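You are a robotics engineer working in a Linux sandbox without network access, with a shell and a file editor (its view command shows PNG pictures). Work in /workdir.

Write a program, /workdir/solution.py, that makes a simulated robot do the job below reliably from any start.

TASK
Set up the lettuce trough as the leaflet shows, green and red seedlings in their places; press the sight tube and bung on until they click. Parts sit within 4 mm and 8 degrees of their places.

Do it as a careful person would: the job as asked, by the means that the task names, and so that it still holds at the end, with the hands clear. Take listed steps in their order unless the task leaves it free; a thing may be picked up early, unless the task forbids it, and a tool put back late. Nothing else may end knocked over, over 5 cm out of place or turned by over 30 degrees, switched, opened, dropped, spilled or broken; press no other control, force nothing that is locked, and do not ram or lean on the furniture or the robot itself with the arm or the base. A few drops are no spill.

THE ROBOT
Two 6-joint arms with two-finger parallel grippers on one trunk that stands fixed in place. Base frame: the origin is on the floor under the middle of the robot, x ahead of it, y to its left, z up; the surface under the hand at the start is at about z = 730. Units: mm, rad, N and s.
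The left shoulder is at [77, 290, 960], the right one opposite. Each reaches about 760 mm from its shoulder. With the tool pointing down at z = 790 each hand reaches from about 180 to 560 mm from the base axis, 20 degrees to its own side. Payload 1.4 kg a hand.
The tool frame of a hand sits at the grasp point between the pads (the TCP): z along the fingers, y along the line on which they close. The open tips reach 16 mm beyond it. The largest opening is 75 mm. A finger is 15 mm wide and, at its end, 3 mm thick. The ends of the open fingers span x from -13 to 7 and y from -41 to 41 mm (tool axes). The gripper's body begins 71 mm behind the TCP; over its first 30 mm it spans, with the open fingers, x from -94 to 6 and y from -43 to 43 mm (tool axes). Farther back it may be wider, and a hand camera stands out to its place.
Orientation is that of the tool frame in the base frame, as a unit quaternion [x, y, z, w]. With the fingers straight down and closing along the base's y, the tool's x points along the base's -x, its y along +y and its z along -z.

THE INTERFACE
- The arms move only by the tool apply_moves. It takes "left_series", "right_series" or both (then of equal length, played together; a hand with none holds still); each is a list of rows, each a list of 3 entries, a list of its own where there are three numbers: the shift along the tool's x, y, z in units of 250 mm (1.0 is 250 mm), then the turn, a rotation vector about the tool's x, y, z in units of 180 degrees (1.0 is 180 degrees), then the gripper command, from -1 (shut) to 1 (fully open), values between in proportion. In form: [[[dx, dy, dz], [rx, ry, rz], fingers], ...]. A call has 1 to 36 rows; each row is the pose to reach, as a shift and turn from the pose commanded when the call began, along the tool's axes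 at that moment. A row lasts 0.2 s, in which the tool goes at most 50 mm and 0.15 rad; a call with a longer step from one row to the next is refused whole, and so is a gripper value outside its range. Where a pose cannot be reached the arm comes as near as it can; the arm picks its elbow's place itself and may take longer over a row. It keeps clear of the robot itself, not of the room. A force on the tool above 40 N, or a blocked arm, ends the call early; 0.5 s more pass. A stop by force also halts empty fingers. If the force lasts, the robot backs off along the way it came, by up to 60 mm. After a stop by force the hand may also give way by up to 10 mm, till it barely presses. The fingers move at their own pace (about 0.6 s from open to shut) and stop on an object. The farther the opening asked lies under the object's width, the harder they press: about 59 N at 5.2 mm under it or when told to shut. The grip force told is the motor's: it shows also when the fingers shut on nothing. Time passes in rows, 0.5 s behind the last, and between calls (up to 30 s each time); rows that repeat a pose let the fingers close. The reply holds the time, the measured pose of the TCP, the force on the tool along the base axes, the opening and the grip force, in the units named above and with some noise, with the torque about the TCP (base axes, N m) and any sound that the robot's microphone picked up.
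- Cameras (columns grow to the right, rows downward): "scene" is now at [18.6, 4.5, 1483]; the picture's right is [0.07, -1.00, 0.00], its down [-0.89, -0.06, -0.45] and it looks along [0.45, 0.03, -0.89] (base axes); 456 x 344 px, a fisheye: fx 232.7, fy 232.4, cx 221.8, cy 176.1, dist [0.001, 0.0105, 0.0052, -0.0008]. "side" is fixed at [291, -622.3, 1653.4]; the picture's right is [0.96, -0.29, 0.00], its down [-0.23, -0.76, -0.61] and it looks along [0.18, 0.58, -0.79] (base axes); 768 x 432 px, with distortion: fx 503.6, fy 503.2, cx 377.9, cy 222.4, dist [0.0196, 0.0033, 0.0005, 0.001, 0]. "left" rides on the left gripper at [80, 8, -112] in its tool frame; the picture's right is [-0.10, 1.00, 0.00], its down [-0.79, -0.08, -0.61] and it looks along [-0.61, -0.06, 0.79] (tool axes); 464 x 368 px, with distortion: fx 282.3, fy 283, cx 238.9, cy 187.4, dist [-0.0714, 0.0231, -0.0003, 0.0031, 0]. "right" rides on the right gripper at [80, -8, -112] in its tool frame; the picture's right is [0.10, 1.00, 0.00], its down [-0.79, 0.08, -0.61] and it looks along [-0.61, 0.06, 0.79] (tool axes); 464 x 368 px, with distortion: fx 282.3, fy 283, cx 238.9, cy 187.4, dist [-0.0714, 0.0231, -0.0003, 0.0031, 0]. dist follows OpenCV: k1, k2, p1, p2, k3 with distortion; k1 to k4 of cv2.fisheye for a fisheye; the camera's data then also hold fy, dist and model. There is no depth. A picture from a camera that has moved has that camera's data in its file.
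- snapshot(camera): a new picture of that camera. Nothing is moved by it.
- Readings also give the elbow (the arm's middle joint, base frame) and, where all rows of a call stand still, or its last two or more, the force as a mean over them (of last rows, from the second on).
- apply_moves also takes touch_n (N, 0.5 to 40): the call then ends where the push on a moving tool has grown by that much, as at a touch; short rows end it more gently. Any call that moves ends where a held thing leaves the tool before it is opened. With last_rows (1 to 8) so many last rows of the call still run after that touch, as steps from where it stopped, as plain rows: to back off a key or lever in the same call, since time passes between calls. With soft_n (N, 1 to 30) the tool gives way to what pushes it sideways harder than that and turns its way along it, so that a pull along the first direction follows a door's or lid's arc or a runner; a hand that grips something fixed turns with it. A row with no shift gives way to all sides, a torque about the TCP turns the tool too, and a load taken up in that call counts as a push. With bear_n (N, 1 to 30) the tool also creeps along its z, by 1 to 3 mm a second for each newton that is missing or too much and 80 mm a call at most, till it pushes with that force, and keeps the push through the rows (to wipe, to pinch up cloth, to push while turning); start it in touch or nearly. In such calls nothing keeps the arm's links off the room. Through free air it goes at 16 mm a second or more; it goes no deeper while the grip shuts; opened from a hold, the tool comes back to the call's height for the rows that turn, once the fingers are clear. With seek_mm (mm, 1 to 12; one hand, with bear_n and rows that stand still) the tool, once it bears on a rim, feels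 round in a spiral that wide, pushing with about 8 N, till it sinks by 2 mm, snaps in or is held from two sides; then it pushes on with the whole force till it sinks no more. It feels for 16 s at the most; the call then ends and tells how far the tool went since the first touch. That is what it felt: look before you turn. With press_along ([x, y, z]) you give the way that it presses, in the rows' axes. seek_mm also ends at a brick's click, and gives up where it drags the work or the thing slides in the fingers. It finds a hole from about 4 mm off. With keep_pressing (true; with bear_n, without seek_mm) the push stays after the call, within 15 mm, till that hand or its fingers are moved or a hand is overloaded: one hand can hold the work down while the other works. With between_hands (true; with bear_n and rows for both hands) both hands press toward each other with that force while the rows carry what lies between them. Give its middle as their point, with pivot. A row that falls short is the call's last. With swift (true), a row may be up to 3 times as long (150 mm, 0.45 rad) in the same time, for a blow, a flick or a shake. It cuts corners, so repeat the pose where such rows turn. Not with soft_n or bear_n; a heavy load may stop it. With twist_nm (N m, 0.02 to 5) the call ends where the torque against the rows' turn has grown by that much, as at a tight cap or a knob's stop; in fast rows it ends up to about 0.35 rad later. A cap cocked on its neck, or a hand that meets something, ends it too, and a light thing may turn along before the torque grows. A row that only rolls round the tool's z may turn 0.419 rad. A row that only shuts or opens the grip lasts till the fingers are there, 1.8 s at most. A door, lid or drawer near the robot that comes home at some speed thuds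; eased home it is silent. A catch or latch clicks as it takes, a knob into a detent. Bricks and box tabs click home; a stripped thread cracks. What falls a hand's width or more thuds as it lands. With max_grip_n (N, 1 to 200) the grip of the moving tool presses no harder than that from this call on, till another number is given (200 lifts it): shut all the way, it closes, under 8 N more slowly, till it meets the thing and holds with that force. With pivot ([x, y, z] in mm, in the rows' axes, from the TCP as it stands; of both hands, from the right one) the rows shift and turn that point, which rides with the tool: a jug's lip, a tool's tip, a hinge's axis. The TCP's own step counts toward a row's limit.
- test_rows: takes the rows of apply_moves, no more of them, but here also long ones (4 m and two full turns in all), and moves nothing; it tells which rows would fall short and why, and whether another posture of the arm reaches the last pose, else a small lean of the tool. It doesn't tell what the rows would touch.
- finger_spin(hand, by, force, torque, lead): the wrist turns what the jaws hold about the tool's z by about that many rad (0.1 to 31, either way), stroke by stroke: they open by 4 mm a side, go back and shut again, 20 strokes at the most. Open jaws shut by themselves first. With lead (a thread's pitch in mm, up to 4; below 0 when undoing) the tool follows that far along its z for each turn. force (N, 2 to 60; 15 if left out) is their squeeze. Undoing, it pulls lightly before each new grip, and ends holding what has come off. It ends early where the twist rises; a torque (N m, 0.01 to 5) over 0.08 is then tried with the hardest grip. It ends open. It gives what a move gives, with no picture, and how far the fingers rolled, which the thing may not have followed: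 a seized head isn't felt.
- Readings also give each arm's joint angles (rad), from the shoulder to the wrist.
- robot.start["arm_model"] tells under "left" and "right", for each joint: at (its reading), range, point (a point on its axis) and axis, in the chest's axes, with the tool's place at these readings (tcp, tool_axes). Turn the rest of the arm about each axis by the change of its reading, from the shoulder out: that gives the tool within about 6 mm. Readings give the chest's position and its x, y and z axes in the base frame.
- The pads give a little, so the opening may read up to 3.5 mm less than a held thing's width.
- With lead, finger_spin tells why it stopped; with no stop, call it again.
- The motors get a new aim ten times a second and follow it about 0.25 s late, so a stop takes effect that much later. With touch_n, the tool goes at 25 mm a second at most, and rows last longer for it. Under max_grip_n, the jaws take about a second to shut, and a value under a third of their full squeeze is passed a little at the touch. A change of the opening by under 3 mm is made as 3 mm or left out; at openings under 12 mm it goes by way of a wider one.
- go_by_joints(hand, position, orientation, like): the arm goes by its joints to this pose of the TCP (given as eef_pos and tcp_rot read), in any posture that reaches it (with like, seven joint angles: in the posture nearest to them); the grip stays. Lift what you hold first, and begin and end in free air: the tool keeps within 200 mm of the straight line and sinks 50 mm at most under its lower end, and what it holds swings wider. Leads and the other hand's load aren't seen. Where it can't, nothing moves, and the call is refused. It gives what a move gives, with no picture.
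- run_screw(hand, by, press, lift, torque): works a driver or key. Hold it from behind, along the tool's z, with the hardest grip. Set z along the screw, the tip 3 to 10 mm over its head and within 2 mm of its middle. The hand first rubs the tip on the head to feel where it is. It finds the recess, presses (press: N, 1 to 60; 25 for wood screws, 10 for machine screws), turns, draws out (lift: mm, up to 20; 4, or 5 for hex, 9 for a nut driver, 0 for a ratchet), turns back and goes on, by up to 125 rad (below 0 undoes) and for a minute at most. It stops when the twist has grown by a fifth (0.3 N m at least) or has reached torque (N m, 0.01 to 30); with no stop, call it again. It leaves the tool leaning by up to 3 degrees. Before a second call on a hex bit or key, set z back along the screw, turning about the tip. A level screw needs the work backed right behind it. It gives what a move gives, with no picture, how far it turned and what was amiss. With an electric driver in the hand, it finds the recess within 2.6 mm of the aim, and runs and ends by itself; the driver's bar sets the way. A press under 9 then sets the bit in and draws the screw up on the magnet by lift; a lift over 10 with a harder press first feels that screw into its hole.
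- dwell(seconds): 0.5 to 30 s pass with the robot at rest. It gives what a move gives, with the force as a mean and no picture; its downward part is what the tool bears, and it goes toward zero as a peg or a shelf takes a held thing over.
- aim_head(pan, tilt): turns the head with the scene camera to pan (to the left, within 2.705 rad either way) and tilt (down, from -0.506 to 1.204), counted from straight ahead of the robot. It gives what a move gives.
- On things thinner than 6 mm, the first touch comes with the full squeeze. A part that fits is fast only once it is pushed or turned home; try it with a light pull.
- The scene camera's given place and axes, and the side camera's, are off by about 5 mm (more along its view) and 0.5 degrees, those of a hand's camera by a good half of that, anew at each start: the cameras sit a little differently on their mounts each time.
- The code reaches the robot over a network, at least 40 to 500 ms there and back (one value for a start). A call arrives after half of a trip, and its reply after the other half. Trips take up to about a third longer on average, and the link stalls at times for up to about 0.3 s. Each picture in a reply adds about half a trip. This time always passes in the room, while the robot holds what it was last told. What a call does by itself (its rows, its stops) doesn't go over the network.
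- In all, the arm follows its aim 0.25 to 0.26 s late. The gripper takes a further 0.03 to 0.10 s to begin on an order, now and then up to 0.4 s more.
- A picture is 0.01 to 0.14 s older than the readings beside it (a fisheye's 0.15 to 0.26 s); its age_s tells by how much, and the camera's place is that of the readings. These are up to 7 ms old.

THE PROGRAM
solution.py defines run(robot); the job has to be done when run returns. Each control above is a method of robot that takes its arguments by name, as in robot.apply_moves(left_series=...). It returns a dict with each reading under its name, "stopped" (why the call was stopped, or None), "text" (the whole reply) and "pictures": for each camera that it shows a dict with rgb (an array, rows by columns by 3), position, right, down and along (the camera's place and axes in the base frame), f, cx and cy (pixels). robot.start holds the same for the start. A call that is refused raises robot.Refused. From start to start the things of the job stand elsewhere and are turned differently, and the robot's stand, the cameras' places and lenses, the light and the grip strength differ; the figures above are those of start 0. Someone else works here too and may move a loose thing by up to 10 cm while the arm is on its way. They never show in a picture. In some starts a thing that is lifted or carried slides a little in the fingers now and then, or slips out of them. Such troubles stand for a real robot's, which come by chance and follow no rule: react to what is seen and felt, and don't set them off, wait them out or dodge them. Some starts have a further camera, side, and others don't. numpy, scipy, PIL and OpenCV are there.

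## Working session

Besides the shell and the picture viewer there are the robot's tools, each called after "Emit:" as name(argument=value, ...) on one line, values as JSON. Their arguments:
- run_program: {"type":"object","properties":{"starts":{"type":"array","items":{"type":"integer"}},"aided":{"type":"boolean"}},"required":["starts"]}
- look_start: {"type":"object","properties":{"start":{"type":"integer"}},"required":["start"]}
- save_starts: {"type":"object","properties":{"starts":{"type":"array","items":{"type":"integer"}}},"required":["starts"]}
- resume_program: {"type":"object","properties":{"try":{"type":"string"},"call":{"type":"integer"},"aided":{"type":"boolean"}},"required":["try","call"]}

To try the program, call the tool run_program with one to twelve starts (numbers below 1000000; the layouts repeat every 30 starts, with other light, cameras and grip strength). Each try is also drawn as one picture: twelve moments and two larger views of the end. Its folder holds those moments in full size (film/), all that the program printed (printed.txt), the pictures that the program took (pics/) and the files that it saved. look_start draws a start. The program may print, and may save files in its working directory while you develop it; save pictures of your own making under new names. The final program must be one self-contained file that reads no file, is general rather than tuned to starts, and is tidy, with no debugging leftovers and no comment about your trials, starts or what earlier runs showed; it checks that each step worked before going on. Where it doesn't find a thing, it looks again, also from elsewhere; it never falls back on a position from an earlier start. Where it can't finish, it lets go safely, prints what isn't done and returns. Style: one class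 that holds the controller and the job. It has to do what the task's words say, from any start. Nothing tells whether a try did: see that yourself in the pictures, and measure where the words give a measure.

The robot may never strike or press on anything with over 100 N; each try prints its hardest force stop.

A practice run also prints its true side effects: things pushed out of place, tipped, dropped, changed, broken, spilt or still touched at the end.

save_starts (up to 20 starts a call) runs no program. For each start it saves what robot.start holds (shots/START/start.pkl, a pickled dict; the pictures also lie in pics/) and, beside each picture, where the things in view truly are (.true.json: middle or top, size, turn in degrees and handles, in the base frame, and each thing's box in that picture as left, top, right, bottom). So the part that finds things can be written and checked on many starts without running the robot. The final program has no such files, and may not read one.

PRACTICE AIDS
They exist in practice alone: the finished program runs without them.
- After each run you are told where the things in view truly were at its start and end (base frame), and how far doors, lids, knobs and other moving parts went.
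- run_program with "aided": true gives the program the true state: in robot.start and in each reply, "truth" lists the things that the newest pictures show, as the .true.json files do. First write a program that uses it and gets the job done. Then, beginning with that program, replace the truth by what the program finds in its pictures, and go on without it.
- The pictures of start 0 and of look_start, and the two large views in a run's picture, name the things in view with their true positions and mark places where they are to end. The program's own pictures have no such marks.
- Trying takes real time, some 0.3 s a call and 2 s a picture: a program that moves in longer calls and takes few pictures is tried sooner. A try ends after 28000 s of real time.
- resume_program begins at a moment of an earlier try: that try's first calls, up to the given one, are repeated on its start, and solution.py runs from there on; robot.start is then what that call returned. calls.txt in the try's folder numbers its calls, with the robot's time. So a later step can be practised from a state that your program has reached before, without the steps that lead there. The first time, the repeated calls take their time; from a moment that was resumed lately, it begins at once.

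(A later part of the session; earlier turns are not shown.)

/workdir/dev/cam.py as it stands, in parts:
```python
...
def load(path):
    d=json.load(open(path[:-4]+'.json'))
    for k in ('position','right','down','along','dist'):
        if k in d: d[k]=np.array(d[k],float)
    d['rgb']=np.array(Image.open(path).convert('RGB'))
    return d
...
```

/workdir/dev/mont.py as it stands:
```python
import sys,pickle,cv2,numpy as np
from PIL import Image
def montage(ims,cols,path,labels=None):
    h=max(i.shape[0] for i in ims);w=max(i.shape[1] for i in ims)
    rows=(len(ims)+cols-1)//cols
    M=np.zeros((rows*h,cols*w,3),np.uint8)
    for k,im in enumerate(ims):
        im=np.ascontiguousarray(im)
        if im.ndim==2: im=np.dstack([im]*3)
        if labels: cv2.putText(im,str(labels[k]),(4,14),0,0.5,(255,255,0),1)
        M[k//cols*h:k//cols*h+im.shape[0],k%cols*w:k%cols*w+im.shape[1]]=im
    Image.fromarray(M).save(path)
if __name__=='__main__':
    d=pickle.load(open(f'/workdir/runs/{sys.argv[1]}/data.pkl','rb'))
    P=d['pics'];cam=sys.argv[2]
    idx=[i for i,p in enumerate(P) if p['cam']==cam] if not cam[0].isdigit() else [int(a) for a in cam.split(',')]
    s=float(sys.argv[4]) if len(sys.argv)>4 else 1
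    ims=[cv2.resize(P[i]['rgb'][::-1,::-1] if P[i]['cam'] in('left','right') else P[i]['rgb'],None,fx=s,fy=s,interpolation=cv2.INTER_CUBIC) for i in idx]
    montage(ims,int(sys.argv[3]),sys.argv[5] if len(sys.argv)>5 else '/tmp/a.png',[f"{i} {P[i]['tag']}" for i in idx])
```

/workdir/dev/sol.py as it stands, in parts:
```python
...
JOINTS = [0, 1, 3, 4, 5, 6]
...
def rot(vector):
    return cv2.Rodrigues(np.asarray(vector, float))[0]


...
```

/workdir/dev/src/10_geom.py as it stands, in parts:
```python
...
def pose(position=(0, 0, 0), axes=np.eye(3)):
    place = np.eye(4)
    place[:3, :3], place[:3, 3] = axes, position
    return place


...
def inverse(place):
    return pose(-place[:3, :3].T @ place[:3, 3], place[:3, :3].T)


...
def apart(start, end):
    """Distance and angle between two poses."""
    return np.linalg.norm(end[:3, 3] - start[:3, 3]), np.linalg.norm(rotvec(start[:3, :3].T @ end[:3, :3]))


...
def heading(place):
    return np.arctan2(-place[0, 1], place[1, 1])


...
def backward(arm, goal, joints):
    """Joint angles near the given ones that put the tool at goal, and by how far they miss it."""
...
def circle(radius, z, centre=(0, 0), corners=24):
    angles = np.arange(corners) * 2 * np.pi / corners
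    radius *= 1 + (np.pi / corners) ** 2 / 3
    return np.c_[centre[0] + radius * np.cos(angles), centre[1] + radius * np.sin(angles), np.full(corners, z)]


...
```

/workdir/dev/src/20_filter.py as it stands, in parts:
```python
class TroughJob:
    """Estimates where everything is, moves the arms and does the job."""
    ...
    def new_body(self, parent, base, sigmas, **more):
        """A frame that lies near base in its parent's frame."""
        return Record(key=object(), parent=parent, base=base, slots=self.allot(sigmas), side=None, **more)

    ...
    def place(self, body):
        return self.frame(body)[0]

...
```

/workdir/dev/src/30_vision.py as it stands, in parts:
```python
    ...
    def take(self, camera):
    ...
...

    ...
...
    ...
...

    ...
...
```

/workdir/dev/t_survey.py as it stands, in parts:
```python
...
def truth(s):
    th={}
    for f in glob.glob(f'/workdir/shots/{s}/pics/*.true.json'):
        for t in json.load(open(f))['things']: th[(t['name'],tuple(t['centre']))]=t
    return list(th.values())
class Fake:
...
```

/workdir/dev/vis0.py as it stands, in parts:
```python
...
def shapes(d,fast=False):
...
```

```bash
        eye, (bodies, balls) = camera[:3, 3], screens
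        seen = framed(view.picture, carry(inverse(camera), points))
        rays, offsets = unit(points - eye), balls[:, :3] - eye
        along = rays @ offsets.T
        seen &= ~(((offsets ** 2).sum(1) - along ** 2 < balls[:, 3] ** 2) & (along > 0)
                  & (along < np.linalg.norm(points - eye, axis=1)[:, None])).any(1)
        for body, into in bodies:
            if body is not owner and seen.any():
                origin, targets = carry(into, eye), carry(into, points[seen])
                covered = np.zeros(len(targets), bool)
                for piece in body.form.solids:
                    if not piece.hollow:
                        grow = 1 + np.linalg.norm(piece.centre - origin) / view.picture["f"]
                        covered |= crossed(piece, origin, targets, grow, -1 - grow)
                seen[seen] = ~covered
        return seen

    def own_edges(self, view, form, place, gap):
        """The outline of a shape, without what its own pieces hide or back."""
        eye = carry(inverse(place), self.place(view.camera)[:3, 3])
        edges = outline(form, eye, gap / view.picture["f"])
        if edges is None or form.lines:
            return edges
        keep = np.ones(len(edges.points), bool)
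        for index, piece in enumerate(form.solids):
            if not piece.hollow:
                others = edges.pieces != index
                backs = piece.cue is not None or not form.rims
                keep[others] &= ~crossed(piece, eye, edges.points[others], -0.3, 100 if backs else -9)
        return subset(edges, keep)

    def visible_edges(self, view, bodies):
        screens, found = self.screens(view), []
        for body in bodies:
            place = self.place(body)
            edges = self.own_edges(view, body.form, place, 2.5 if view.camera is self.head else 4.5)
            if edges is not None and body.kind != "finger":
                edges = subset(edges, self.in_sight(view, carry(place, edges.points), screens, body))
            if edges is not None and len(edges.points) >= 4:
                found.append((body, edges))
        return found

    def draw(self, view, place, edges):
        """Where edge points fall in the picture, and the outward normals there."""
        into = inverse(self.place(view.camera)) @ place
        pixels = project(view.picture, carry(into, edges.points))
        along = unit(project(view.picture, carry(into, edges.points + 0.1 * edges.tangents)) - pixels)
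        return pixels, along[:, ::-1] * [1, -1]

    def linearise(self, view, found):
        """For each body: its edges' pixels and normals, how they move with it, and how it moves with the unknowns."""
        camera, camera_motions = self.frame(view.camera)
        into, parts = inverse(camera), []
        for body, edges in found:
            place, motions = self.frame(body)
            points = carry(place, edges.points)
            centre, local = points.mean(0), carry(into, points)
            pixels = project(view.picture, local)
            along = unit(project(view.picture, local + 0.1 * edges.tangents @ (into @ place)[:3, :3].T) - pixels)
            shifts = np.stack([project(view.picture, local + 0.01 * axis) - pixels for axis in camera[:3, :3]], -1) * 100
            slopes = np.concatenate([shifts, np.cross((points - centre)[:, None], shifts)], -1)
            parts.append(Record(body=body, edges=edges, pixels=pixels, normals=along[:, ::-1] * [1, -1], slopes=slopes,
                                motions=twists(pose(-centre)) @ (motions - camera_motions)))
        return parts

    def rough_guesses(self, view, found):
        """Searches the three ways in which the picture is least certain; gives the best few states."""
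        parts = self.linearise(view, found)
        values, vectors = np.linalg.eigh(self.spread)
        root = vectors * np.sqrt(np.maximum(values, 0))
        columns = [np.concatenate(column) for column in zip(*[
            (part.pixels, part.normals, part.edges.cues, part.edges.weights, part.slopes @ (part.motions @ root))
            for part in parts])]
        pixels, normals, cues, weights, flow = (column[::1 + len(column) // 250] for column in columns)
        _, sizes, ways = np.linalg.svd(flow.reshape(-1, len(root)) / np.sqrt(len(pixels)), full_matrices=False)
        if sizes[0] < 1.5:
            return [self.state.copy()]
        stride = max(1.5, np.cbrt(np.prod(6 * sizes[:3]) / 12000))
        grid = lattice(*[np.arange(-int(3 * size / stride), int(3 * size / stride) + 1) * stride / size for size in sizes[:3]])
        flow = flow @ ways[:3].T
        scores = np.concatenate([
            contrast(view, pixels + np.einsum("nij,hj->hni", flow, block), normals, cues, max(2, stride)) @ weights
            for block in np.array_split(grid, 1 + len(grid) // 2000)]) / weights.sum() - 0.008 * (grid ** 2).sum(1)
        guesses = []
        while len(guesses) < 3 and scores.max() > -1:
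            best = grid[scores.argmax()]
            scores[np.linalg.norm((grid - best) * sizes[:3], axis=1) < 2.5 * stride] = -1
            guesses.append(self.state + root @ (best @ ways[:3]))
        return guesses

    def refine(self, view, bodies, prior):
        """Iterated Kalman update from the present state; gives the new spread and each body's part in it."""
        spread, parts = self.spread, []
        for number, limit in enumerate((7, 5, 3, 2, 2)):
            if number in (0, 2):
                found = self.visible_edges(view, bodies)
            parts = self.linearise(view, found)
            if not parts:
                break
            motions = np.vstack([part.motions for part in parts])
            reach_out = self.spread @ motions.T
            doubt = motions @ reach_out
            moved = (motions @ (self.state - prior)).reshape(-1, 6)
            for k, part in enumerate(parts):
                part.rows = np.einsum("ni,nij->nj", part.normals, part.slopes)
                sigma = np.sqrt(abs(((part.rows @ doubt[6 * k:6 * k + 6, 6 * k:6 * k + 6]) * part.rows).sum(1)))
                part.reach = np.clip(1.5 + 3 * sigma, 2, limit)
                part.misses, strength = find_edges(view, part.pixels, part.normals, part.edges.cues, part.reach)
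                part.trust = np.clip(strength / 0.1, 0, 1) * (strength > 0.03)
                part.wanted = part.misses + part.rows @ moved[k]
            for sharpness in (1.0, 0.5, 0.35, 0.3):
                knowledge, pull = np.zeros_like(doubt), np.zeros(len(doubt))
                for k, part in enumerate(parts):
                    weights = part.trust * part.edges.weights / (1 + (part.misses / part.reach / sharpness) ** 2) ** 2
                    weights = weights / (0.25 * part.reach) ** 2
                    # The true outline may be shifted a little, and blur makes it look wider or narrower.
                    rows = np.c_[part.rows, np.ones(len(weights))]
                    square, slack = rows.T @ (rows * weights[:, None]), part.body.form.slack
                    easing = np.linalg.inv(np.eye(7) + square * np.square([slack] * 3 + [0.002] * 3 + [0.3]))
                    knowledge[6 * k:6 * k + 6, 6 * k:6 * k + 6] = (easing @ square)[:6, :6]
                    pull[6 * k:6 * k + 6] = (easing @ rows.T @ (weights * part.wanted))[:6]
                gain = reach_out @ np.linalg.inv(np.eye(len(doubt)) + knowledge @ doubt)
                self.state = prior + gain @ pull
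                for part in parts:
                    part.misses = part.wanted - part.rows @ (part.motions @ (self.state - prior))
            spread = self.spread - gain @ knowledge @ reach_out.T
        for part in parts:
            part.matched = (part.trust > 0) & (abs(part.misses) < 1.3)
            part.match = np.average(part.matched, weights=part.edges.weights)
        return (spread + spread.T) / 2, parts

    def align(self, view, bodies):
        """Corrects the filter by the outlines of these bodies, and gives each one's part in that."""
        found, prior, best = self.visible_edges(view, bodies), self.state.copy(), None
        if not found:
            return []
        for guess in self.rough_guesses(view, found):
            self.state = guess
            spread, parts = self.refine(view, bodies, prior)
            match = np.concatenate([part.matched for part in parts] + [[0]]).mean()
            if best is None or match > best[0] + 0.03:
                best = match, self.state, spread, parts
            if match > 0.7:
                break
        _, self.state, self.spread, parts = best
        return parts

    def tones(self, view, points):
        """The colours at these points, relative to the mat's."""
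        pixels = project(view.picture, carry(inverse(self.place(view.camera)), points))
        return tone(sample(view.logs, pixels)) - view.camera.mat_tone

    def learn_light(self, view):
        points = carry(self.place(self.mat), lattice(np.linspace(-155, 155, 14), np.linspace(-415, 415, 34), [0]))
        points = points[(abs(carry(inverse(self.place(self.trough)), points)[:, :2]) > [85, 155]).any(1)]
        points = points[self.in_sight(view, points, self.screens(view))]
        if len(points) >= (4 if view.camera.mat_tone is None else 25):
            view.camera.mat_tone = np.zeros(3)
            view.camera.mat_tone = np.median(self.tones(view, points), axis=0)

    def colour_match(self, view, form, edges, place, shifts=np.zeros((1, 3))):
        """For each shift and edge point, how well the colour inside that point fits; nan where it has none."""
        fits = np.full((len(shifts), len(edges.points)), np.nan)
        for index, piece in enumerate(form.solids):
            mine = edges.pieces == index
            if piece.colour is not None and mine.any() and view.camera.mat_tone is not None:
                inner = carry(place, edges.points[mine] + 0.35 * (piece.centre - edges.points[mine]))
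                fits[:, mine] = likeness(self.tones(view, inner + shifts[:, None]), piece.colour)
        return fits

    def sweep(self, view, kind, starts, half, stride):
        """Slides a shape's outline over the square about each start; gives (score, place), the best first."""
        form, screens, results = self.shapes[kind], self.screens(view), []
        steps = np.arange(-half, half + 0.1, stride)
        shifts, into = lattice(steps, steps, [0]), inverse(self.place(view.camera))
        for place in starts:
            edges = self.own_edges(view, form, place, 2.0 if not form.rims else 8.0)
            seen = np.zeros(1) if edges is None else self.in_sight(view, carry(place, edges.points), screens)
            if seen.mean() < 0.35:
                continue
            edges = subset(edges, seen)
            pixels = project(view.picture, carry(into, carry(place, edges.points) + shifts[:, None]))
            scores = contrast(view, pixels, self.draw(view, place, edges)[1], edges.cues) @ edges.weights
            scores *= seen.mean() ** 0.25 / edges.weights.sum()
            fits = self.colour_match(view, form, edges, place, shifts)
            if not np.isnan(fits).all():
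                scores *= np.sqrt(np.nanmean(fits, axis=1))
            results.append((scores.max(), pose(shifts[scores.argmax()]) @ place))
        return sorted(results, key=lambda result: -result[0])

E
cat > /workdir/dev/build.py <<'E'
import glob
src=''.join(open(f).read() for f in sorted(glob.glob('/workdir/dev/src/*.py')))
open('/workdir/dev/sol.py','w').write(src)
E
cd ..; python3 build.py; cat > t_survey.py <<'E'
import sys,pickle,time,json,glob
from sol import *
from mont import montage
np.set_printoptions(precision=2,suppress=True,linewidth=170)
def truth(s):
    th={}
    for f in glob.glob(f'/workdir/shots/{s}/pics/*.true.json'):
        for t in json.load(open(f))['things']: th[(t['name'],tuple(t['centre']))]=t
    return list(th.values())
class Fake:
    def __init__(s,st): s.start=st
    def snapshot(s,camera): return s.start
if __name__=='__main__':
  for s in map(int,sys.argv[1:]):
    st=pickle.load(open(f'/workdir/shots/{s}/start.pkl','rb'));j=TroughJob(Fake(st));t0=time.time()
    v=j.take(j.head);z=j.place(j.table)[2,3];print('start',s,st['left_eef_pos'],st['right_eef_pos'])
    for kind in('lid','trough','mat'):
        starts=[pose([x,y,z],rot([0,0,a])) for x in(450,570,690) for y in(-120,0,120) for a in np.radians(np.arange(-18,19,3))]
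        r=j.sweep(v,kind,starts,60,5)
        print(kind,[(round(a,2),b[:2,3].round().tolist(),round(np.degrees(heading(b)))) for a,b in r[:3]],round(time.time()-t0,1))
        th=j.new_body(j.table,inverse(j.place(j.table))@r[0][1],[5,5,0,0,0,.03],kind=kind,form=j.shapes[kind],lost=False);j.things.append(th);setattr(j,kind,th)
    P=j.align(v,j.things);print([(p.body.kind,round(p.match,2),j.place(p.body)[:3,3]) for p in P]);j.learn_light(v);z=j.place(j.table)[2,3]
    for kind in('cup','seedling','float','tube','bung'):
        r=j.sweep(v,kind,[pose([x,y,z]) for x in range(360,760,40) for y in range(-520,540,40)],21,3);keep=[]
        for a,b in r:
            if all(np.linalg.norm(b[:2,3]-c[:2,3])>35 for _,c in keep):keep.append((a,b))
        print(kind,[(round(float(a),2),*b[:2,3].astype(int).tolist()) for a,b in keep[:8 if kind in('cup','seedling') else 3]],round(time.time()-t0,1))
E
python3 t_survey.py 0 2 3 9 2>&1 | sed 's/np.float64//g; s/np.float32//g'
```

```text
start 0 [304.6, 133.4, 1003.3] [252.8, -475.7, 964.5]
lid [((0.67), [685.0, 25.0], -3), ((0.66), [680.0, 25.0], 0), ((0.61), [690.0, 25.0], -6)] 0.8
trough [((0.85), [500.0, 25.0], 3), ((0.84), [505.0, 25.0], 0), ((0.72), [495.0, 20.0], -3)] 1.2
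mat [((0.78), [585.0, 25.0], 0), ((0.7), [585.0, -125.0], 0), ((0.68), [585.0, 60.0], 0)] 1.6
[('lid', (0.98), array([677.9 ,  25.21, 738.14])), ('trough', (0.85), array([501.9 ,  26.03, 738.14])), ('mat', (0.95), array([586.3 ,  26.15, 738.14]))]
cup [(0.77, 480, 415), (0.76, 449, 311), (0.69, 662, 141), (0.66, 486, 342), (0.62, 582, -105), (0.57, 554, -209), (0.57, 582, -62), (0.55, 554, -286)] 2.2
seedling [(0.94, 486, -369), (0.94, 480, -289), (0.93, 486, -215), (0.88, 563, -212), (0.87, 563, -366), (0.86, 563, -289), (0.4, 501, 141), (0.38, 486, 412)] 2.7
float [(0.48, 662, -212), (0.34, 501, 394), (0.28, 532, -381)] 3.3
tube [(0.54, 652, -283), (0.44, 425, -443), (0.37, 541, -419)] 3.7
bung [(0.13, 597, -228), (0.12, 508, -388), (0.11, 409, -483)] 4.1
start 2 [270.9, 452.0, 1004.0] [255.7, -471.8, 998.2]
lid [((0.73), [680.0, 35.0], 0), ((0.67), [675.0, 40.0], -3), ((0.65), [675.0, 35.0], 3)] 0.9
trough [((0.91), [500.0, 35.0], 0), ((0.91), [495.0, 30.0], 3), ((0.84), [490.0, 35.0], 6)] 1.3
mat [((0.83), [580.0, 30.0], 0), ((0.66), [580.0, 60.0], 0), ((0.57), [580.0, -60.0], 0)] 1.8
[('lid', (1.0), array([674.  ,  34.47, 734.34])), ('trough', (0.89), array([499.13,  35.17, 734.34])), ('mat', (0.99), array([582.86,  33.7 , 734.34]))]
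cup [(0.88, 477, 425), (0.87, 480, 274), (0.86, 474, 348), (0.84, 557, 425), (0.83, 563, 274), (0.82, 554, 345), (0.58, 554, -277), (0.58, 421, -89)] 2.7
seedling [(0.9, 486, -360), (0.89, 480, -280), (0.87, 486, -206), (0.82, 563, -203), (0.8, 563, -357), (0.72, 566, -283), (0.52, 649, 298), (0.3, 465, 341)] 3.2
float [(0.33, 655, -200), (0.31, 732, -108), (0.29, 532, -375)] 4.1
tube [(0.53, 649, -274), (0.45, 431, -446), (0.38, 541, -422)] 4.6
bung [(0.88, 655, 305), (0.15, 505, -378), (0.14, 594, -215)] 5.1
start 3 [270.3, 445.7, 965.6] [253.8, -478.0, 1016.7]
lid [((0.75), [690.0, 40.0], 0), ((0.74), [690.0, 40.0], -3), ((0.67), [685.0, 35.0], 3)] 0.9
trough [((0.96), [505.0, 35.0], 3), ((0.93), [510.0, 35.0], 0), ((0.9), [510.0, 35.0], 3)] 1.3
mat [((0.81), [590.0, 40.0], 0), ((0.71), [590.0, 60.0], 0), ((0.63), [595.0, -115.0], 0)] 1.8
[('lid', (0.99), array([683.09,  39.23, 734.2 ])), ('trough', (0.88), array([507.39,  37.62, 734.2 ])), ('mat', (0.96), array([591.31,  39.03, 734.2 ]))]
cup [(0.94, 486, 351), (0.93, 486, 277), (0.9, 566, 280), (0.9, 566, 354), (0.9, 486, 425), (0.88, 563, 425), (0.65, 582, -99), (0.56, 579, 179)] 2.7
seedling [(0.94, 495, -357), (0.92, 486, -200), (0.92, 486, -274), (0.92, 569, -200), (0.9, 572, -354), (0.89, 566, -274), (0.52, 655, 305), (0.43, 477, 342)] 3.3
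float [(0.48, 668, -197), (0.36, 705, 179), (0.33, 741, -105)] 4.0
tube [(0.43, 437, -434), (0.43, 661, -271), (0.37, 548, -406)] 4.5
bung [(0.83, 661, 308), (0.14, 514, -212), (0.13, 600, -212)] 5.0
start 9 [316.5, 97.7, 968.3] [333.1, -210.5, 967.3]
lid [((0.72), [655.0, 35.0], 0), ((0.7), [660.0, 35.0], -3), ((0.66), [650.0, 35.0], 3)] 0.7
trough [((0.71), [475.0, 30.0], 3), ((0.67), [475.0, -60.0], -3), ((0.67), [480.0, 40.0], 0)] 1.0
mat [((0.57), [565.0, -110.0], 3), ((0.39), [560.0, -180.0], 6), ((0.27), [550.0, -160.0], 9)] 1.2
[('lid', (1.0), array([652.16,  31.13, 733.94])), ('trough', (0.68), array([476.64,  35.52, 733.94])), ('mat', (0.9), array([ 566.05, -109.94,  733.94]))]
cup [(0.72, 455, 271), (0.66, 400, -379), (0.61, 538, -206), (0.51, 458, -206), (0.49, 551, -99), (0.47, 412, 141), (0.46, 461, -280), (0.42, 668, -15)] 1.7
seedling [(0.88, 461, -280), (0.88, 465, -209), (0.83, 541, -206), (0.36, 452, 262), (0.31, 579, -215), (0.28, 403, 31), (0.26, 662, -222), (0.25, 406, -105)] 2.1
float [(0.55, 637, -194), (0.35, 455, -311), (0.32, 708, -108)] 2.5
tube [(0.52, 421, -459), (0.39, 406, -95), (0.36, 400, 320)] 2.8
bung [(0.15, 477, -212), (0.13, 557, -209), (0.13, 674, -222)] 3.1
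```

```bash
cd /workdir/dev; ls src; cat > t_head.py <<'E'
from t_survey import *
for s in range(0,40):
    st=pickle.load(open(f'/workdir/shots/{s}/start.pkl','rb'));j=TroughJob(Fake(st))
    if st['left_eef_pos'][1]<300 or st['right_eef_pos'][1]>-300: continue
    v=j.take(j.head);z=j.place(j.table)[2,3];sc=[]
    for kind in('lid','trough','mat'):
        starts=[pose([x,y,z],rot([0,0,a])) for x in(450,570,690) for y in(-120,0,120) for a in np.radians(np.arange(-18,19,3))]
        r=j.sweep(v,kind,starts,60,5);sc.append(r[0][0])
        th=j.new_body(j.table,inverse(j.place(j.table))@r[0][1],[5,5,0,0,0,.03],kind=kind,form=j.shapes[kind],lost=False);j.things.append(th);setattr(j,kind,th)
    P=j.align(v,j.things);T={t['name']:np.array(t['centre']) for t in truth(s)}
    print(s,np.array(sc),np.array([p.match for p in P]),'trough err',j.place(j.trough)[:2,3]-T['lettuce trough'][:2],'lid',j.place(j.lid)[:2,3]-T['trough lid'][:2],'z',j.place(j.table)[2,3].round(1),T['lettuce trough'][2]-34,'mat',(inverse(j.place(j.trough))@j.place(j.mat))[:2,3],np.degrees(heading(j.place(j.mat))-heading(j.place(j.trough))).round(1))
E
python3 t_head.py
cat > t_hand.py <<'E'
from t_survey import *
D=pickle.load(open('/workdir/runs/005_start8/data.pkl','rb'));PP=D['pics']
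class F2:
    start=D['start'];pic=None
    def snapshot(s,camera): return dict(pictures={camera:s.pic})
def overlay(j,v,parts,sc=1.5):
    im=cv2.resize(v.picture['rgb'],None,fx=sc,fy=sc,interpolation=cv2.INTER_CUBIC)
    for p in parts:
        px,n=j.draw(v,j.place(p.body),p.edges)
        for u,m in zip(px,p.matched): cv2.circle(im,tuple((((u+.5)*sc-.5)*16).astype(int)),14,(255,255,0) if m else (255,0,255),-1,cv2.LINE_AA,4)
    return im if v.camera is j.head else im[::-1,::-1]
if __name__=='__main__':
  f=F2();j=TroughJob(f)
  def see(i):
    p=PP[i];f.pic=p
    for a in(j.left,j.right):
        q=np.array(p['r'][a.side+'_joint angles'])[JOINTS];a.joints=q;a.way=np.tanh((backward(a,pose(*p['cmd'][a.side]),q)[0]-q)/.003)
    return j.take({'scene':j.head,'left':j.left.camera,'right':j.right.camera}[p['cam']])
  def add(kind,M,sg):
    th=j.new_body(j.table,inverse(j.place(j.table))@M,sg,kind=kind,form=j.shapes[kind],lost=False);j.things.append(th);return th
  v=see(0);z=730
  for kind in('lid','trough','mat'):
    starts=[pose([x,y,z],rot([0,0,a])) for x in(450,570,690) for y in(-120,0,120) for a in np.radians(np.arange(-18,19,3))]
    setattr(j,kind,add(kind,j.sweep(v,kind,starts,60,5)[0][1],[5,5,0,0,0,.03]))
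  j.align(v,j.things);j.learn_light(v);ims=[]
  for i in list(range(2,22))+list(range(22,42)):
    if PP[i]['cam']=='side': continue
    t0=time.time();v=see(i);a=v.camera.parent;b0=j.place(v.camera);P=j.align(v,j.things+a.fingers);j.learn_light(v);b1=j.place(v.camera)
    print(i,a.side,'jump',(b1-b0)[:3,3],np.degrees(apart(b0,b1)[1]).round(2),' '.join(f'{p.body.kind[:4]}{len(p.matched)}:{p.match:.2f}' for p in P),round(time.time()-t0,2),v.camera.mat_tone)
    ims.append(overlay(j,v,P,1))
    if i in(3,23):
      z=j.place(j.table)[2,3]
      for kind,n in(('seedling',6),('cup',6),('float',1),('tube',1),('bung',1)):
        t0=time.time()
        r=j.sweep(v,kind,[pose([x,y,z]) for x in range(360,760,40) for y in range(-520,540,40)],21,2);keep=[]
        for s_,b in r:
            if all(np.linalg.norm(b[:2,3]-c[:2,3])>35 for _,c in keep):keep.append((s_,b))
        print('   ',kind,[(round(float(s_),2),*b[:2,3].astype(int).tolist()) for s_,b in keep[:n+2]],round(time.time()-t0,1))
        if (i==23)==(kind in('cup','bung')):
            for s_,b in keep[:n]: add(kind,b,[3,3,0,0,0,0])
  for t in j.things: print(t.kind,(inverse(j.place(j.trough))@j.place(t))[:3,3]+[488,30,0])
  montage(ims[:12],4,'/tmp/a.png')
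E
python3 t_hand.py
```

```text
00_head.py
10_geom.py
20_filter.py
30_vision.py
2 [0.73 0.91 0.83] [1.   0.89 0.99] trough err [19.13 -7.83] lid [20.   -8.53] z 734.3 739.0 mat [83.73 -1.75] -0.3
3 [0.75 0.96 0.81] [0.99 0.88 0.96] trough err [19.39  7.62] lid [21.09  9.23] z 734.2 739.0 mat [83.93  0.74] -0.3
4 [0.76 0.96 0.81] [0.98 0.87 0.98] trough err [-1.97 -2.04] lid [-1.79 -1.84] z 739.1 739.0 mat [84.1  -0.05] -0.3
6 [0.76 0.9  0.74] [1.   0.91 0.96] trough err [15.24  3.65] lid [17.66  4.79] z 739.2 739.0 mat [84.83  0.33] -0.9
8 [0.74 0.92 0.88] [1.   0.9  0.97] trough err [12.73 -4.46] lid [13.95 -4.11] z 734.1 739.0 mat [84.48  0.32] -0.4
10 [0.78 0.96 0.82] [1.   0.81 0.97] trough err [2.8 9.5] lid [ 2.95 12.96] z 735.4 739.0 mat [83.79  0.41] -0.3
11 [0.88 0.76 0.78] [1.   0.85 0.94] trough err [ 9.28 -0.12] lid [11.56  1.13] z 729.4 739.0 mat [84.78 -2.11] -0.6
12 [0.72 0.96 0.87] [0.97 0.86 0.98] trough err [11.55  0.99] lid [12.93  2.04] z 731.6 739.0 mat [84.56  0.96] -0.0
14 [0.8  0.94 0.66] [1.   0.83 0.99] trough err [3.86 0.26] lid [ 4.95 -0.32] z 736.4 739.0 mat [84.33 -1.01] -0.5
15 [0.71 0.91 0.87] [0.96 0.89 0.96] trough err [10.76 -0.64] lid [12.24 -0.44] z 733.9 739.0 mat [83.9   0.12] -0.2
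17 [0.76 0.89 0.85] [0.98 0.87 0.96] trough err [18.46  7.63] lid [20.74  8.99] z 735.0 739.0 mat [84.97  1.28] -0.3
18 [0.8  0.95 0.81] [1.   0.92 0.97] trough err [13.55  5.68] lid [13.54  7.08] z 740.1 739.0 mat [83.65  0.82] -0.3
21 [0.74 0.92 0.86] [1.   0.94 0.98] trough err [ 7.5  12.41] lid [ 8.38 14.03] z 732.0 739.0 mat [84.14  0.22] -0.1
23 [0.74 0.87 0.8 ] [0.97 0.88 0.95] trough err [17.24  3.88] lid [18.41  3.97] z 735.1 739.0 mat [83.87  2.7 ] -0.0
26 [0.81 0.85 0.84] [0.98 0.91 0.96] trough err [6.18 6.45] lid [7.9  6.69] z 732.0 739.0 mat [83.85  1.15] -0.2
27 [0.75 0.99 0.9 ] [0.97 0.8  0.97] trough err [3.68 4.  ] lid [4.19 4.56] z 731.7 739.0 mat [83.83  1.85] -0.2
29 [0.77 0.88 0.84] [0.98 0.79 0.97] trough err [ 7.75 15.02] lid [ 7.6  19.37] z 735.5 739.0 mat [83.54  1.57] -0.1
30 [0.81 0.85 0.86] [0.99 0.92 0.95] trough err [ 4.36 -1.23] lid [5.65 1.33] z 733.9 739.0 mat [85.5   0.09] -1.1
33 [0.77 0.92 0.83] [0.99 0.79 0.96] trough err [21.56  4.5 ] lid [23.67  4.25] z 730.3 739.0 mat [85.05  1.6 ] -0.3
35 [0.79 0.96 0.79] [0.98 0.82 0.95] trough err [3.68 0.53] lid [5.28 2.43] z 735.3 739.0 mat [84.44  0.59] -0.3
36 [0.75 0.91 0.9 ] [0.97 0.84 0.97] trough err [15.11  4.04] lid [17.35  4.27] z 731.4 739.0 mat [84.7   2.14] 0.1
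39 [0.76 0.93 0.77] [1.   0.94 0.97] trough err [22.1   0.36] lid [24.69  0.8 ] z 735.9 739.0 mat [84.94  0.71] 0.0
2 right jump [13.16 -9.19 -5.43] 1.69 lid4:0.00 trou25:0.76 mat51:0.31 fing64:0.84 fing67:1.00 0.28 [ 5.02 -0.11  0.01]
3 right jump [5.74 3.09 1.24] 1.69 lid13:1.00 trou41:0.88 mat50:0.98 fing64:0.83 fing67:0.82 0.1 [ 4.97 -0.12  0.01]
    seedling [(0.99, 475, -285), (0.98, 475, -359), (0.97, 557, -287), (0.95, 477, -209), (0.84, 553, -361), (0.83, 559, -211), (0.45, 697, -145), (0.35, 659, -505)] 0.8
    cup [(0.45, 661, -499), (0.45, 517, -183), (0.3, 479, -131), (0.29, 501, -381), (0.25, 439, -131), (0.24, 621, -459), (0.2, 573, -381), (0.18, 581, -85)] 1.0
    float [(0.57, 655, -213), (0.24, 695, -379), (0.24, 693, -219)] 0.9
    tube [(0.85, 699, -287), (0.75, 649, -287), (0.43, 705, -185)] 0.8
    bung [(0.11, 517, -379), (0.1, 741, -203), (0.08, 695, -215)] 0.8
4 right jump [-1.89  3.97  2.94] 0.59 lid35:0.97 trou50:0.92 mat34:0.91 seed18:1.00 seed19:1.00 seed20:1.00 seed20:1.00 seed20:1.00 seed21:1.00 floa32:0.94 tube13:0.54 fing64:0.91 fing67:0.88 0.19 [ 4.99 -0.12  0.02]
5 right jump [1.03 0.91 2.62] 0.22 lid76:0.99 trou23:0.83 mat37:1.00 seed20:1.00 seed14:1.00 seed24:1.00 floa21:0.95 tube16:0.06 fing64:1.00 fing67:1.00 0.16 [ 5.07 -0.12  0.02]
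6 right jump [ 0.65 -1.13  2.25] 0.31 lid65:0.99 mat40:1.00 floa47:0.98 tube25:0.12 fing64:1.00 fing67:1.00 0.14 [ 5.1  -0.12  0.01]
7 right jump [ 1.56 -1.2   0.2 ] 0.32 lid142:1.00 trou5:1.00 mat21:1.00 floa59:1.00 tube26:0.04 fing64:0.98 fing67:1.00 0.16 [ 5.08 -0.12  0.02]
9 right jump [-1.16 -0.02  2.03] 0.4 lid175:1.00 trou28:0.89 mat29:1.00 floa45:1.00 tube20:0.05 fing64:1.00 fing67:0.99 0.16 [ 5.15 -0.12  0.02]
10 right jump [-0.4  -1.19  1.88] 0.35 lid106:1.00 trou108:0.75 mat12:1.00 seed21:1.00 floa36:0.97 tube12:0.00 fing64:1.00 fing67:0.99 0.17 [ 5.02 -0.11  0.01]
11 right jump [ 0.39 -1.59  0.77] 0.4 lid40:1.00 trou131:0.69 seed9:1.00 seed9:1.00 seed25:1.00 floa33:0.91 tube4:0.00 fing64:1.00 fing67:0.99 0.17 [ 5.05 -0.12  0.02]
12 right jump [ 0.24  0.21 -0.07] 0.47 lid69:1.00 trou144:0.81 mat36:1.00 seed10:1.00 seed18:1.00 seed22:1.00 seed22:1.00 fing64:0.97 fing67:1.00 0.18 [ 5.07 -0.12  0.02]
13 right jump [ 0.14 -1.45  0.55] 0.12 lid139:0.99 trou77:0.84 mat24:1.00 floa27:1.00 fing64:0.97 fing67:0.99 0.16 [ 4.97 -0.11  0.01]
14 right jump [-0.94 -0.64 -0.51] 0.34 lid213:0.98 trou36:0.78 mat40:1.00 fing64:0.98 fing67:1.00 0.14 [ 5.1  -0.11  0.01]
16 right jump [ 1.89 -2.1   0.61] 0.18 lid201:0.94 trou34:0.65 mat35:1.00 fing64:1.00 fing67:0.88 0.15 [ 5.04 -0.11  0.01]
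18 right jump [ 0.46 -0.72 -0.01] 0.31 lid164:1.00 trou81:0.79 mat20:1.00 floa16:1.00 fing64:1.00 fing67:0.93 0.15 [ 4.98 -0.1   0.01]
19 right jump [-0.42 -0.6  -0.41] 0.38 lid115:1.00 trou149:0.64 mat48:0.62 seed7:1.00 floa9:0.89 fing64:0.91 fing67:0.93 0.16 [ 4.8  -0.12  0.02]
20 right jump [-0.86 -0.54 -0.55] 0.41 lid86:1.00 trou149:0.72 mat60:0.98 seed13:1.00 seed17:1.00 seed18:1.00 seed18:1.00 floa22:1.00 tube13:0.00 fing64:0.97 fing67:0.97 0.17 [ 4.94 -0.12  0.02]
21 right jump [ 0.22  3.06 -0.57] 0.28 lid6:1.00 trou16:1.00 mat36:0.06 seed14:1.00 seed4:1.00 seed13:1.00 fing64:0.84 fing67:1.00 0.16 [ 5.13 -0.12  0.02]
22 left jump [ 6.99 -0.49  2.67] 2.84 lid11:0.00 trou49:0.33 mat62:0.82 fing66:0.91 fing63:0.95 0.41 [ 4.92 -0.15  0.05]
23 left jump [3.16 2.33 0.43] 0.84 lid18:0.08 trou39:0.79 mat53:0.62 fing66:0.82 fing63:0.78 0.14 [ 4.88 -0.15  0.05]
    seedling [(0.37, 657, 459), (0.32, 621, 453), (0.3, 577, 207), (0.29, 531, 427), (0.28, 577, 471), (0.27, 475, 343), (0.27, 533, 249), (0.25, 479, 419)] 0.8
    cup [(0.84, 567, 343), (0.77, 483, 343), (0.77, 483, 421), (0.7, 567, 267), (0.66, 481, 265), (0.6, 567, 417), (0.39, 613, 457), (0.33, 685, 13)] 1.1
    float [(0.18, 533, 215), (0.17, 595, 301), (0.17, 493, 301)] 0.9
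    tube [(0.5, 715, 299), (0.13, 701, 447), (0.08, 699, 261)] 0.7
    bung [(0.9, 669, 299), (0.04, 395, 113), (0.04, 437, 479)] 0.7
24 left jump [ 3.67 -5.76 -5.13] 0.5 lid43:0.79 trou42:0.76 mat28:0.68 cup42:1.00 cup47:1.00 cup46:1.00 cup30:1.00 cup45:1.00 cup30:1.00 bung16:1.00 fing66:0.92 fing63:0.87 0.24 [ 5.03 -0.15  0.05]
25 left jump [ 0.63  0.32 -0.52] 0.42 lid75:0.83 trou23:0.83 mat35:0.46 cup48:1.00 cup46:0.98 cup8:1.00 cup46:1.00 bung19:1.00 fing66:0.85 fing63:1.00 0.21 [ 4.99 -0.15  0.05]
26 left jump [ 0.05 -1.52  0.97] 0.18 lid98:0.83 mat55:0.96 cup7:1.00 bung29:1.00 fing66:0.89 fing63:0.95 0.17 [ 5.   -0.15  0.05]
27 left jump [ 0.05 -0.28  3.24] 0.29 lid65:0.98 mat39:1.00 bung36:1.00 fing66:0.97 fing63:0.98 0.17 [ 4.96 -0.15  0.05]
29 left jump [-0.78 -2.69 -1.69] 0.64 lid170:0.91 trou33:0.76 mat33:1.00 bung24:1.00 fing66:0.94 fing63:0.98 0.18 [ 4.96 -0.15  0.05]
30 left jump [ 1.19  0.35 -1.51] 0.32 lid111:0.89 trou108:0.81 mat23:0.96 floa26:0.92 tube4:0.00 cup11:1.00 bung4:1.00 fing66:0.95 fing63:0.97 0.2 [ 5.11 -0.15  0.05]
31 left jump [2.29 1.41 0.35] 0.7 lid36:0.85 trou133:0.84 mat31:0.58 seed9:0.89 seed5:0.60 cup14:1.00 fing66:0.79 fing63:0.81 0.2 [ 5.13 -0.15  0.05]
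32 left jump [ 0.77  0.8  -1.05] 0.4 lid67:0.96 trou143:0.82 mat22:1.00 seed12:1.00 floa28:0.82 tube9:0.00 cup21:1.00 cup11:1.00 bung11:1.00 fing66:0.86 fing63:0.89 0.22 [ 5.15 -0.15  0.05]
33 left jump [-1.19 -0.5  -3.27] 0.49 lid158:0.97 trou112:0.79 mat24:0.96 seed5:1.00 floa30:0.83 tube4:0.00 fing66:0.92 fing63:1.00 0.19 [ 5.16 -0.15  0.05]
34 left jump [-0.87 -0.62 -0.08] 0.14 lid205:0.98 trou54:0.94 mat32:0.97 floa33:0.88 fing66:0.83 fing63:0.98 0.18 [ 5.11 -0.15  0.05]
36 left jump [-0.32 -0.5   0.23] 0.22 lid159:0.92 mat10:1.00 fing66:0.97 fing63:1.00 0.16 [ 5.11 -0.15  0.05]
38 left jump [ 0.56 -0.48 -1.55] 0.4 lid194:0.96 trou69:0.77 mat39:0.77 floa20:0.90 tube5:0.00 fing66:0.98 fing63:0.84 0.2 [ 5.14 -0.14  0.05]
39 left jump [-0.34  0.9  -1.33] 0.29 lid125:1.00 trou129:0.71 mat40:0.53 seed11:0.82 seed17:0.94 seed16:0.88 seed9:1.00 seed17:1.00 fing66:0.95 fing63:0.92 0.21 [ 5.16 -0.14  0.05]
40 left jump [ 0.19 -0.07 -2.47] 0.34 lid77:1.00 trou131:0.86 mat64:0.83 seed11:0.91 seed14:1.00 seed15:1.00 seed12:1.00 seed9:1.00 cup23:1.00 cup14:1.00 bung7:1.00 fing66:0.88 fing63:0.83 0.22 [ 5.15 -0.15  0.05]
41 left jump [ 2.05 -0.64 -2.65] 0.57 lid13:0.90 trou26:1.00 mat49:0.02 cup10:1.00 cup6:1.00 cup27:0.89 cup7:1.00 cup18:1.00 fing66:1.00 fing63:0.67 0.19 [ 4.81 -0.16  0.06]
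lid [661.98  29.7    0.  ]
trough [488.  30.   0.]
mat [573.12  28.82   0.  ]
seedling [ 464.78 -280.9     0.  ]
seedling [ 464.94 -356.37    0.  ]
seedling [ 545.   -281.04    0.  ]
seedling [ 464.84 -205.59    0.  ]
seedling [ 545.08 -356.33    0.  ]
seedling [ 544.97 -205.68    0.  ]
float [ 644.73 -205.66    0.  ]
tube [ 688.64 -279.45    0.  ]
cup [544.87 341.85   0.  ]
cup [464.21 342.16   0.  ]
cup [464.38 417.61   0.  ]
cup [544.75 266.28   0.  ]
cup [464.26 266.5    0.  ]
cup [545.08 417.3    0.  ]
bung [644.53 301.15   0.  ]
```

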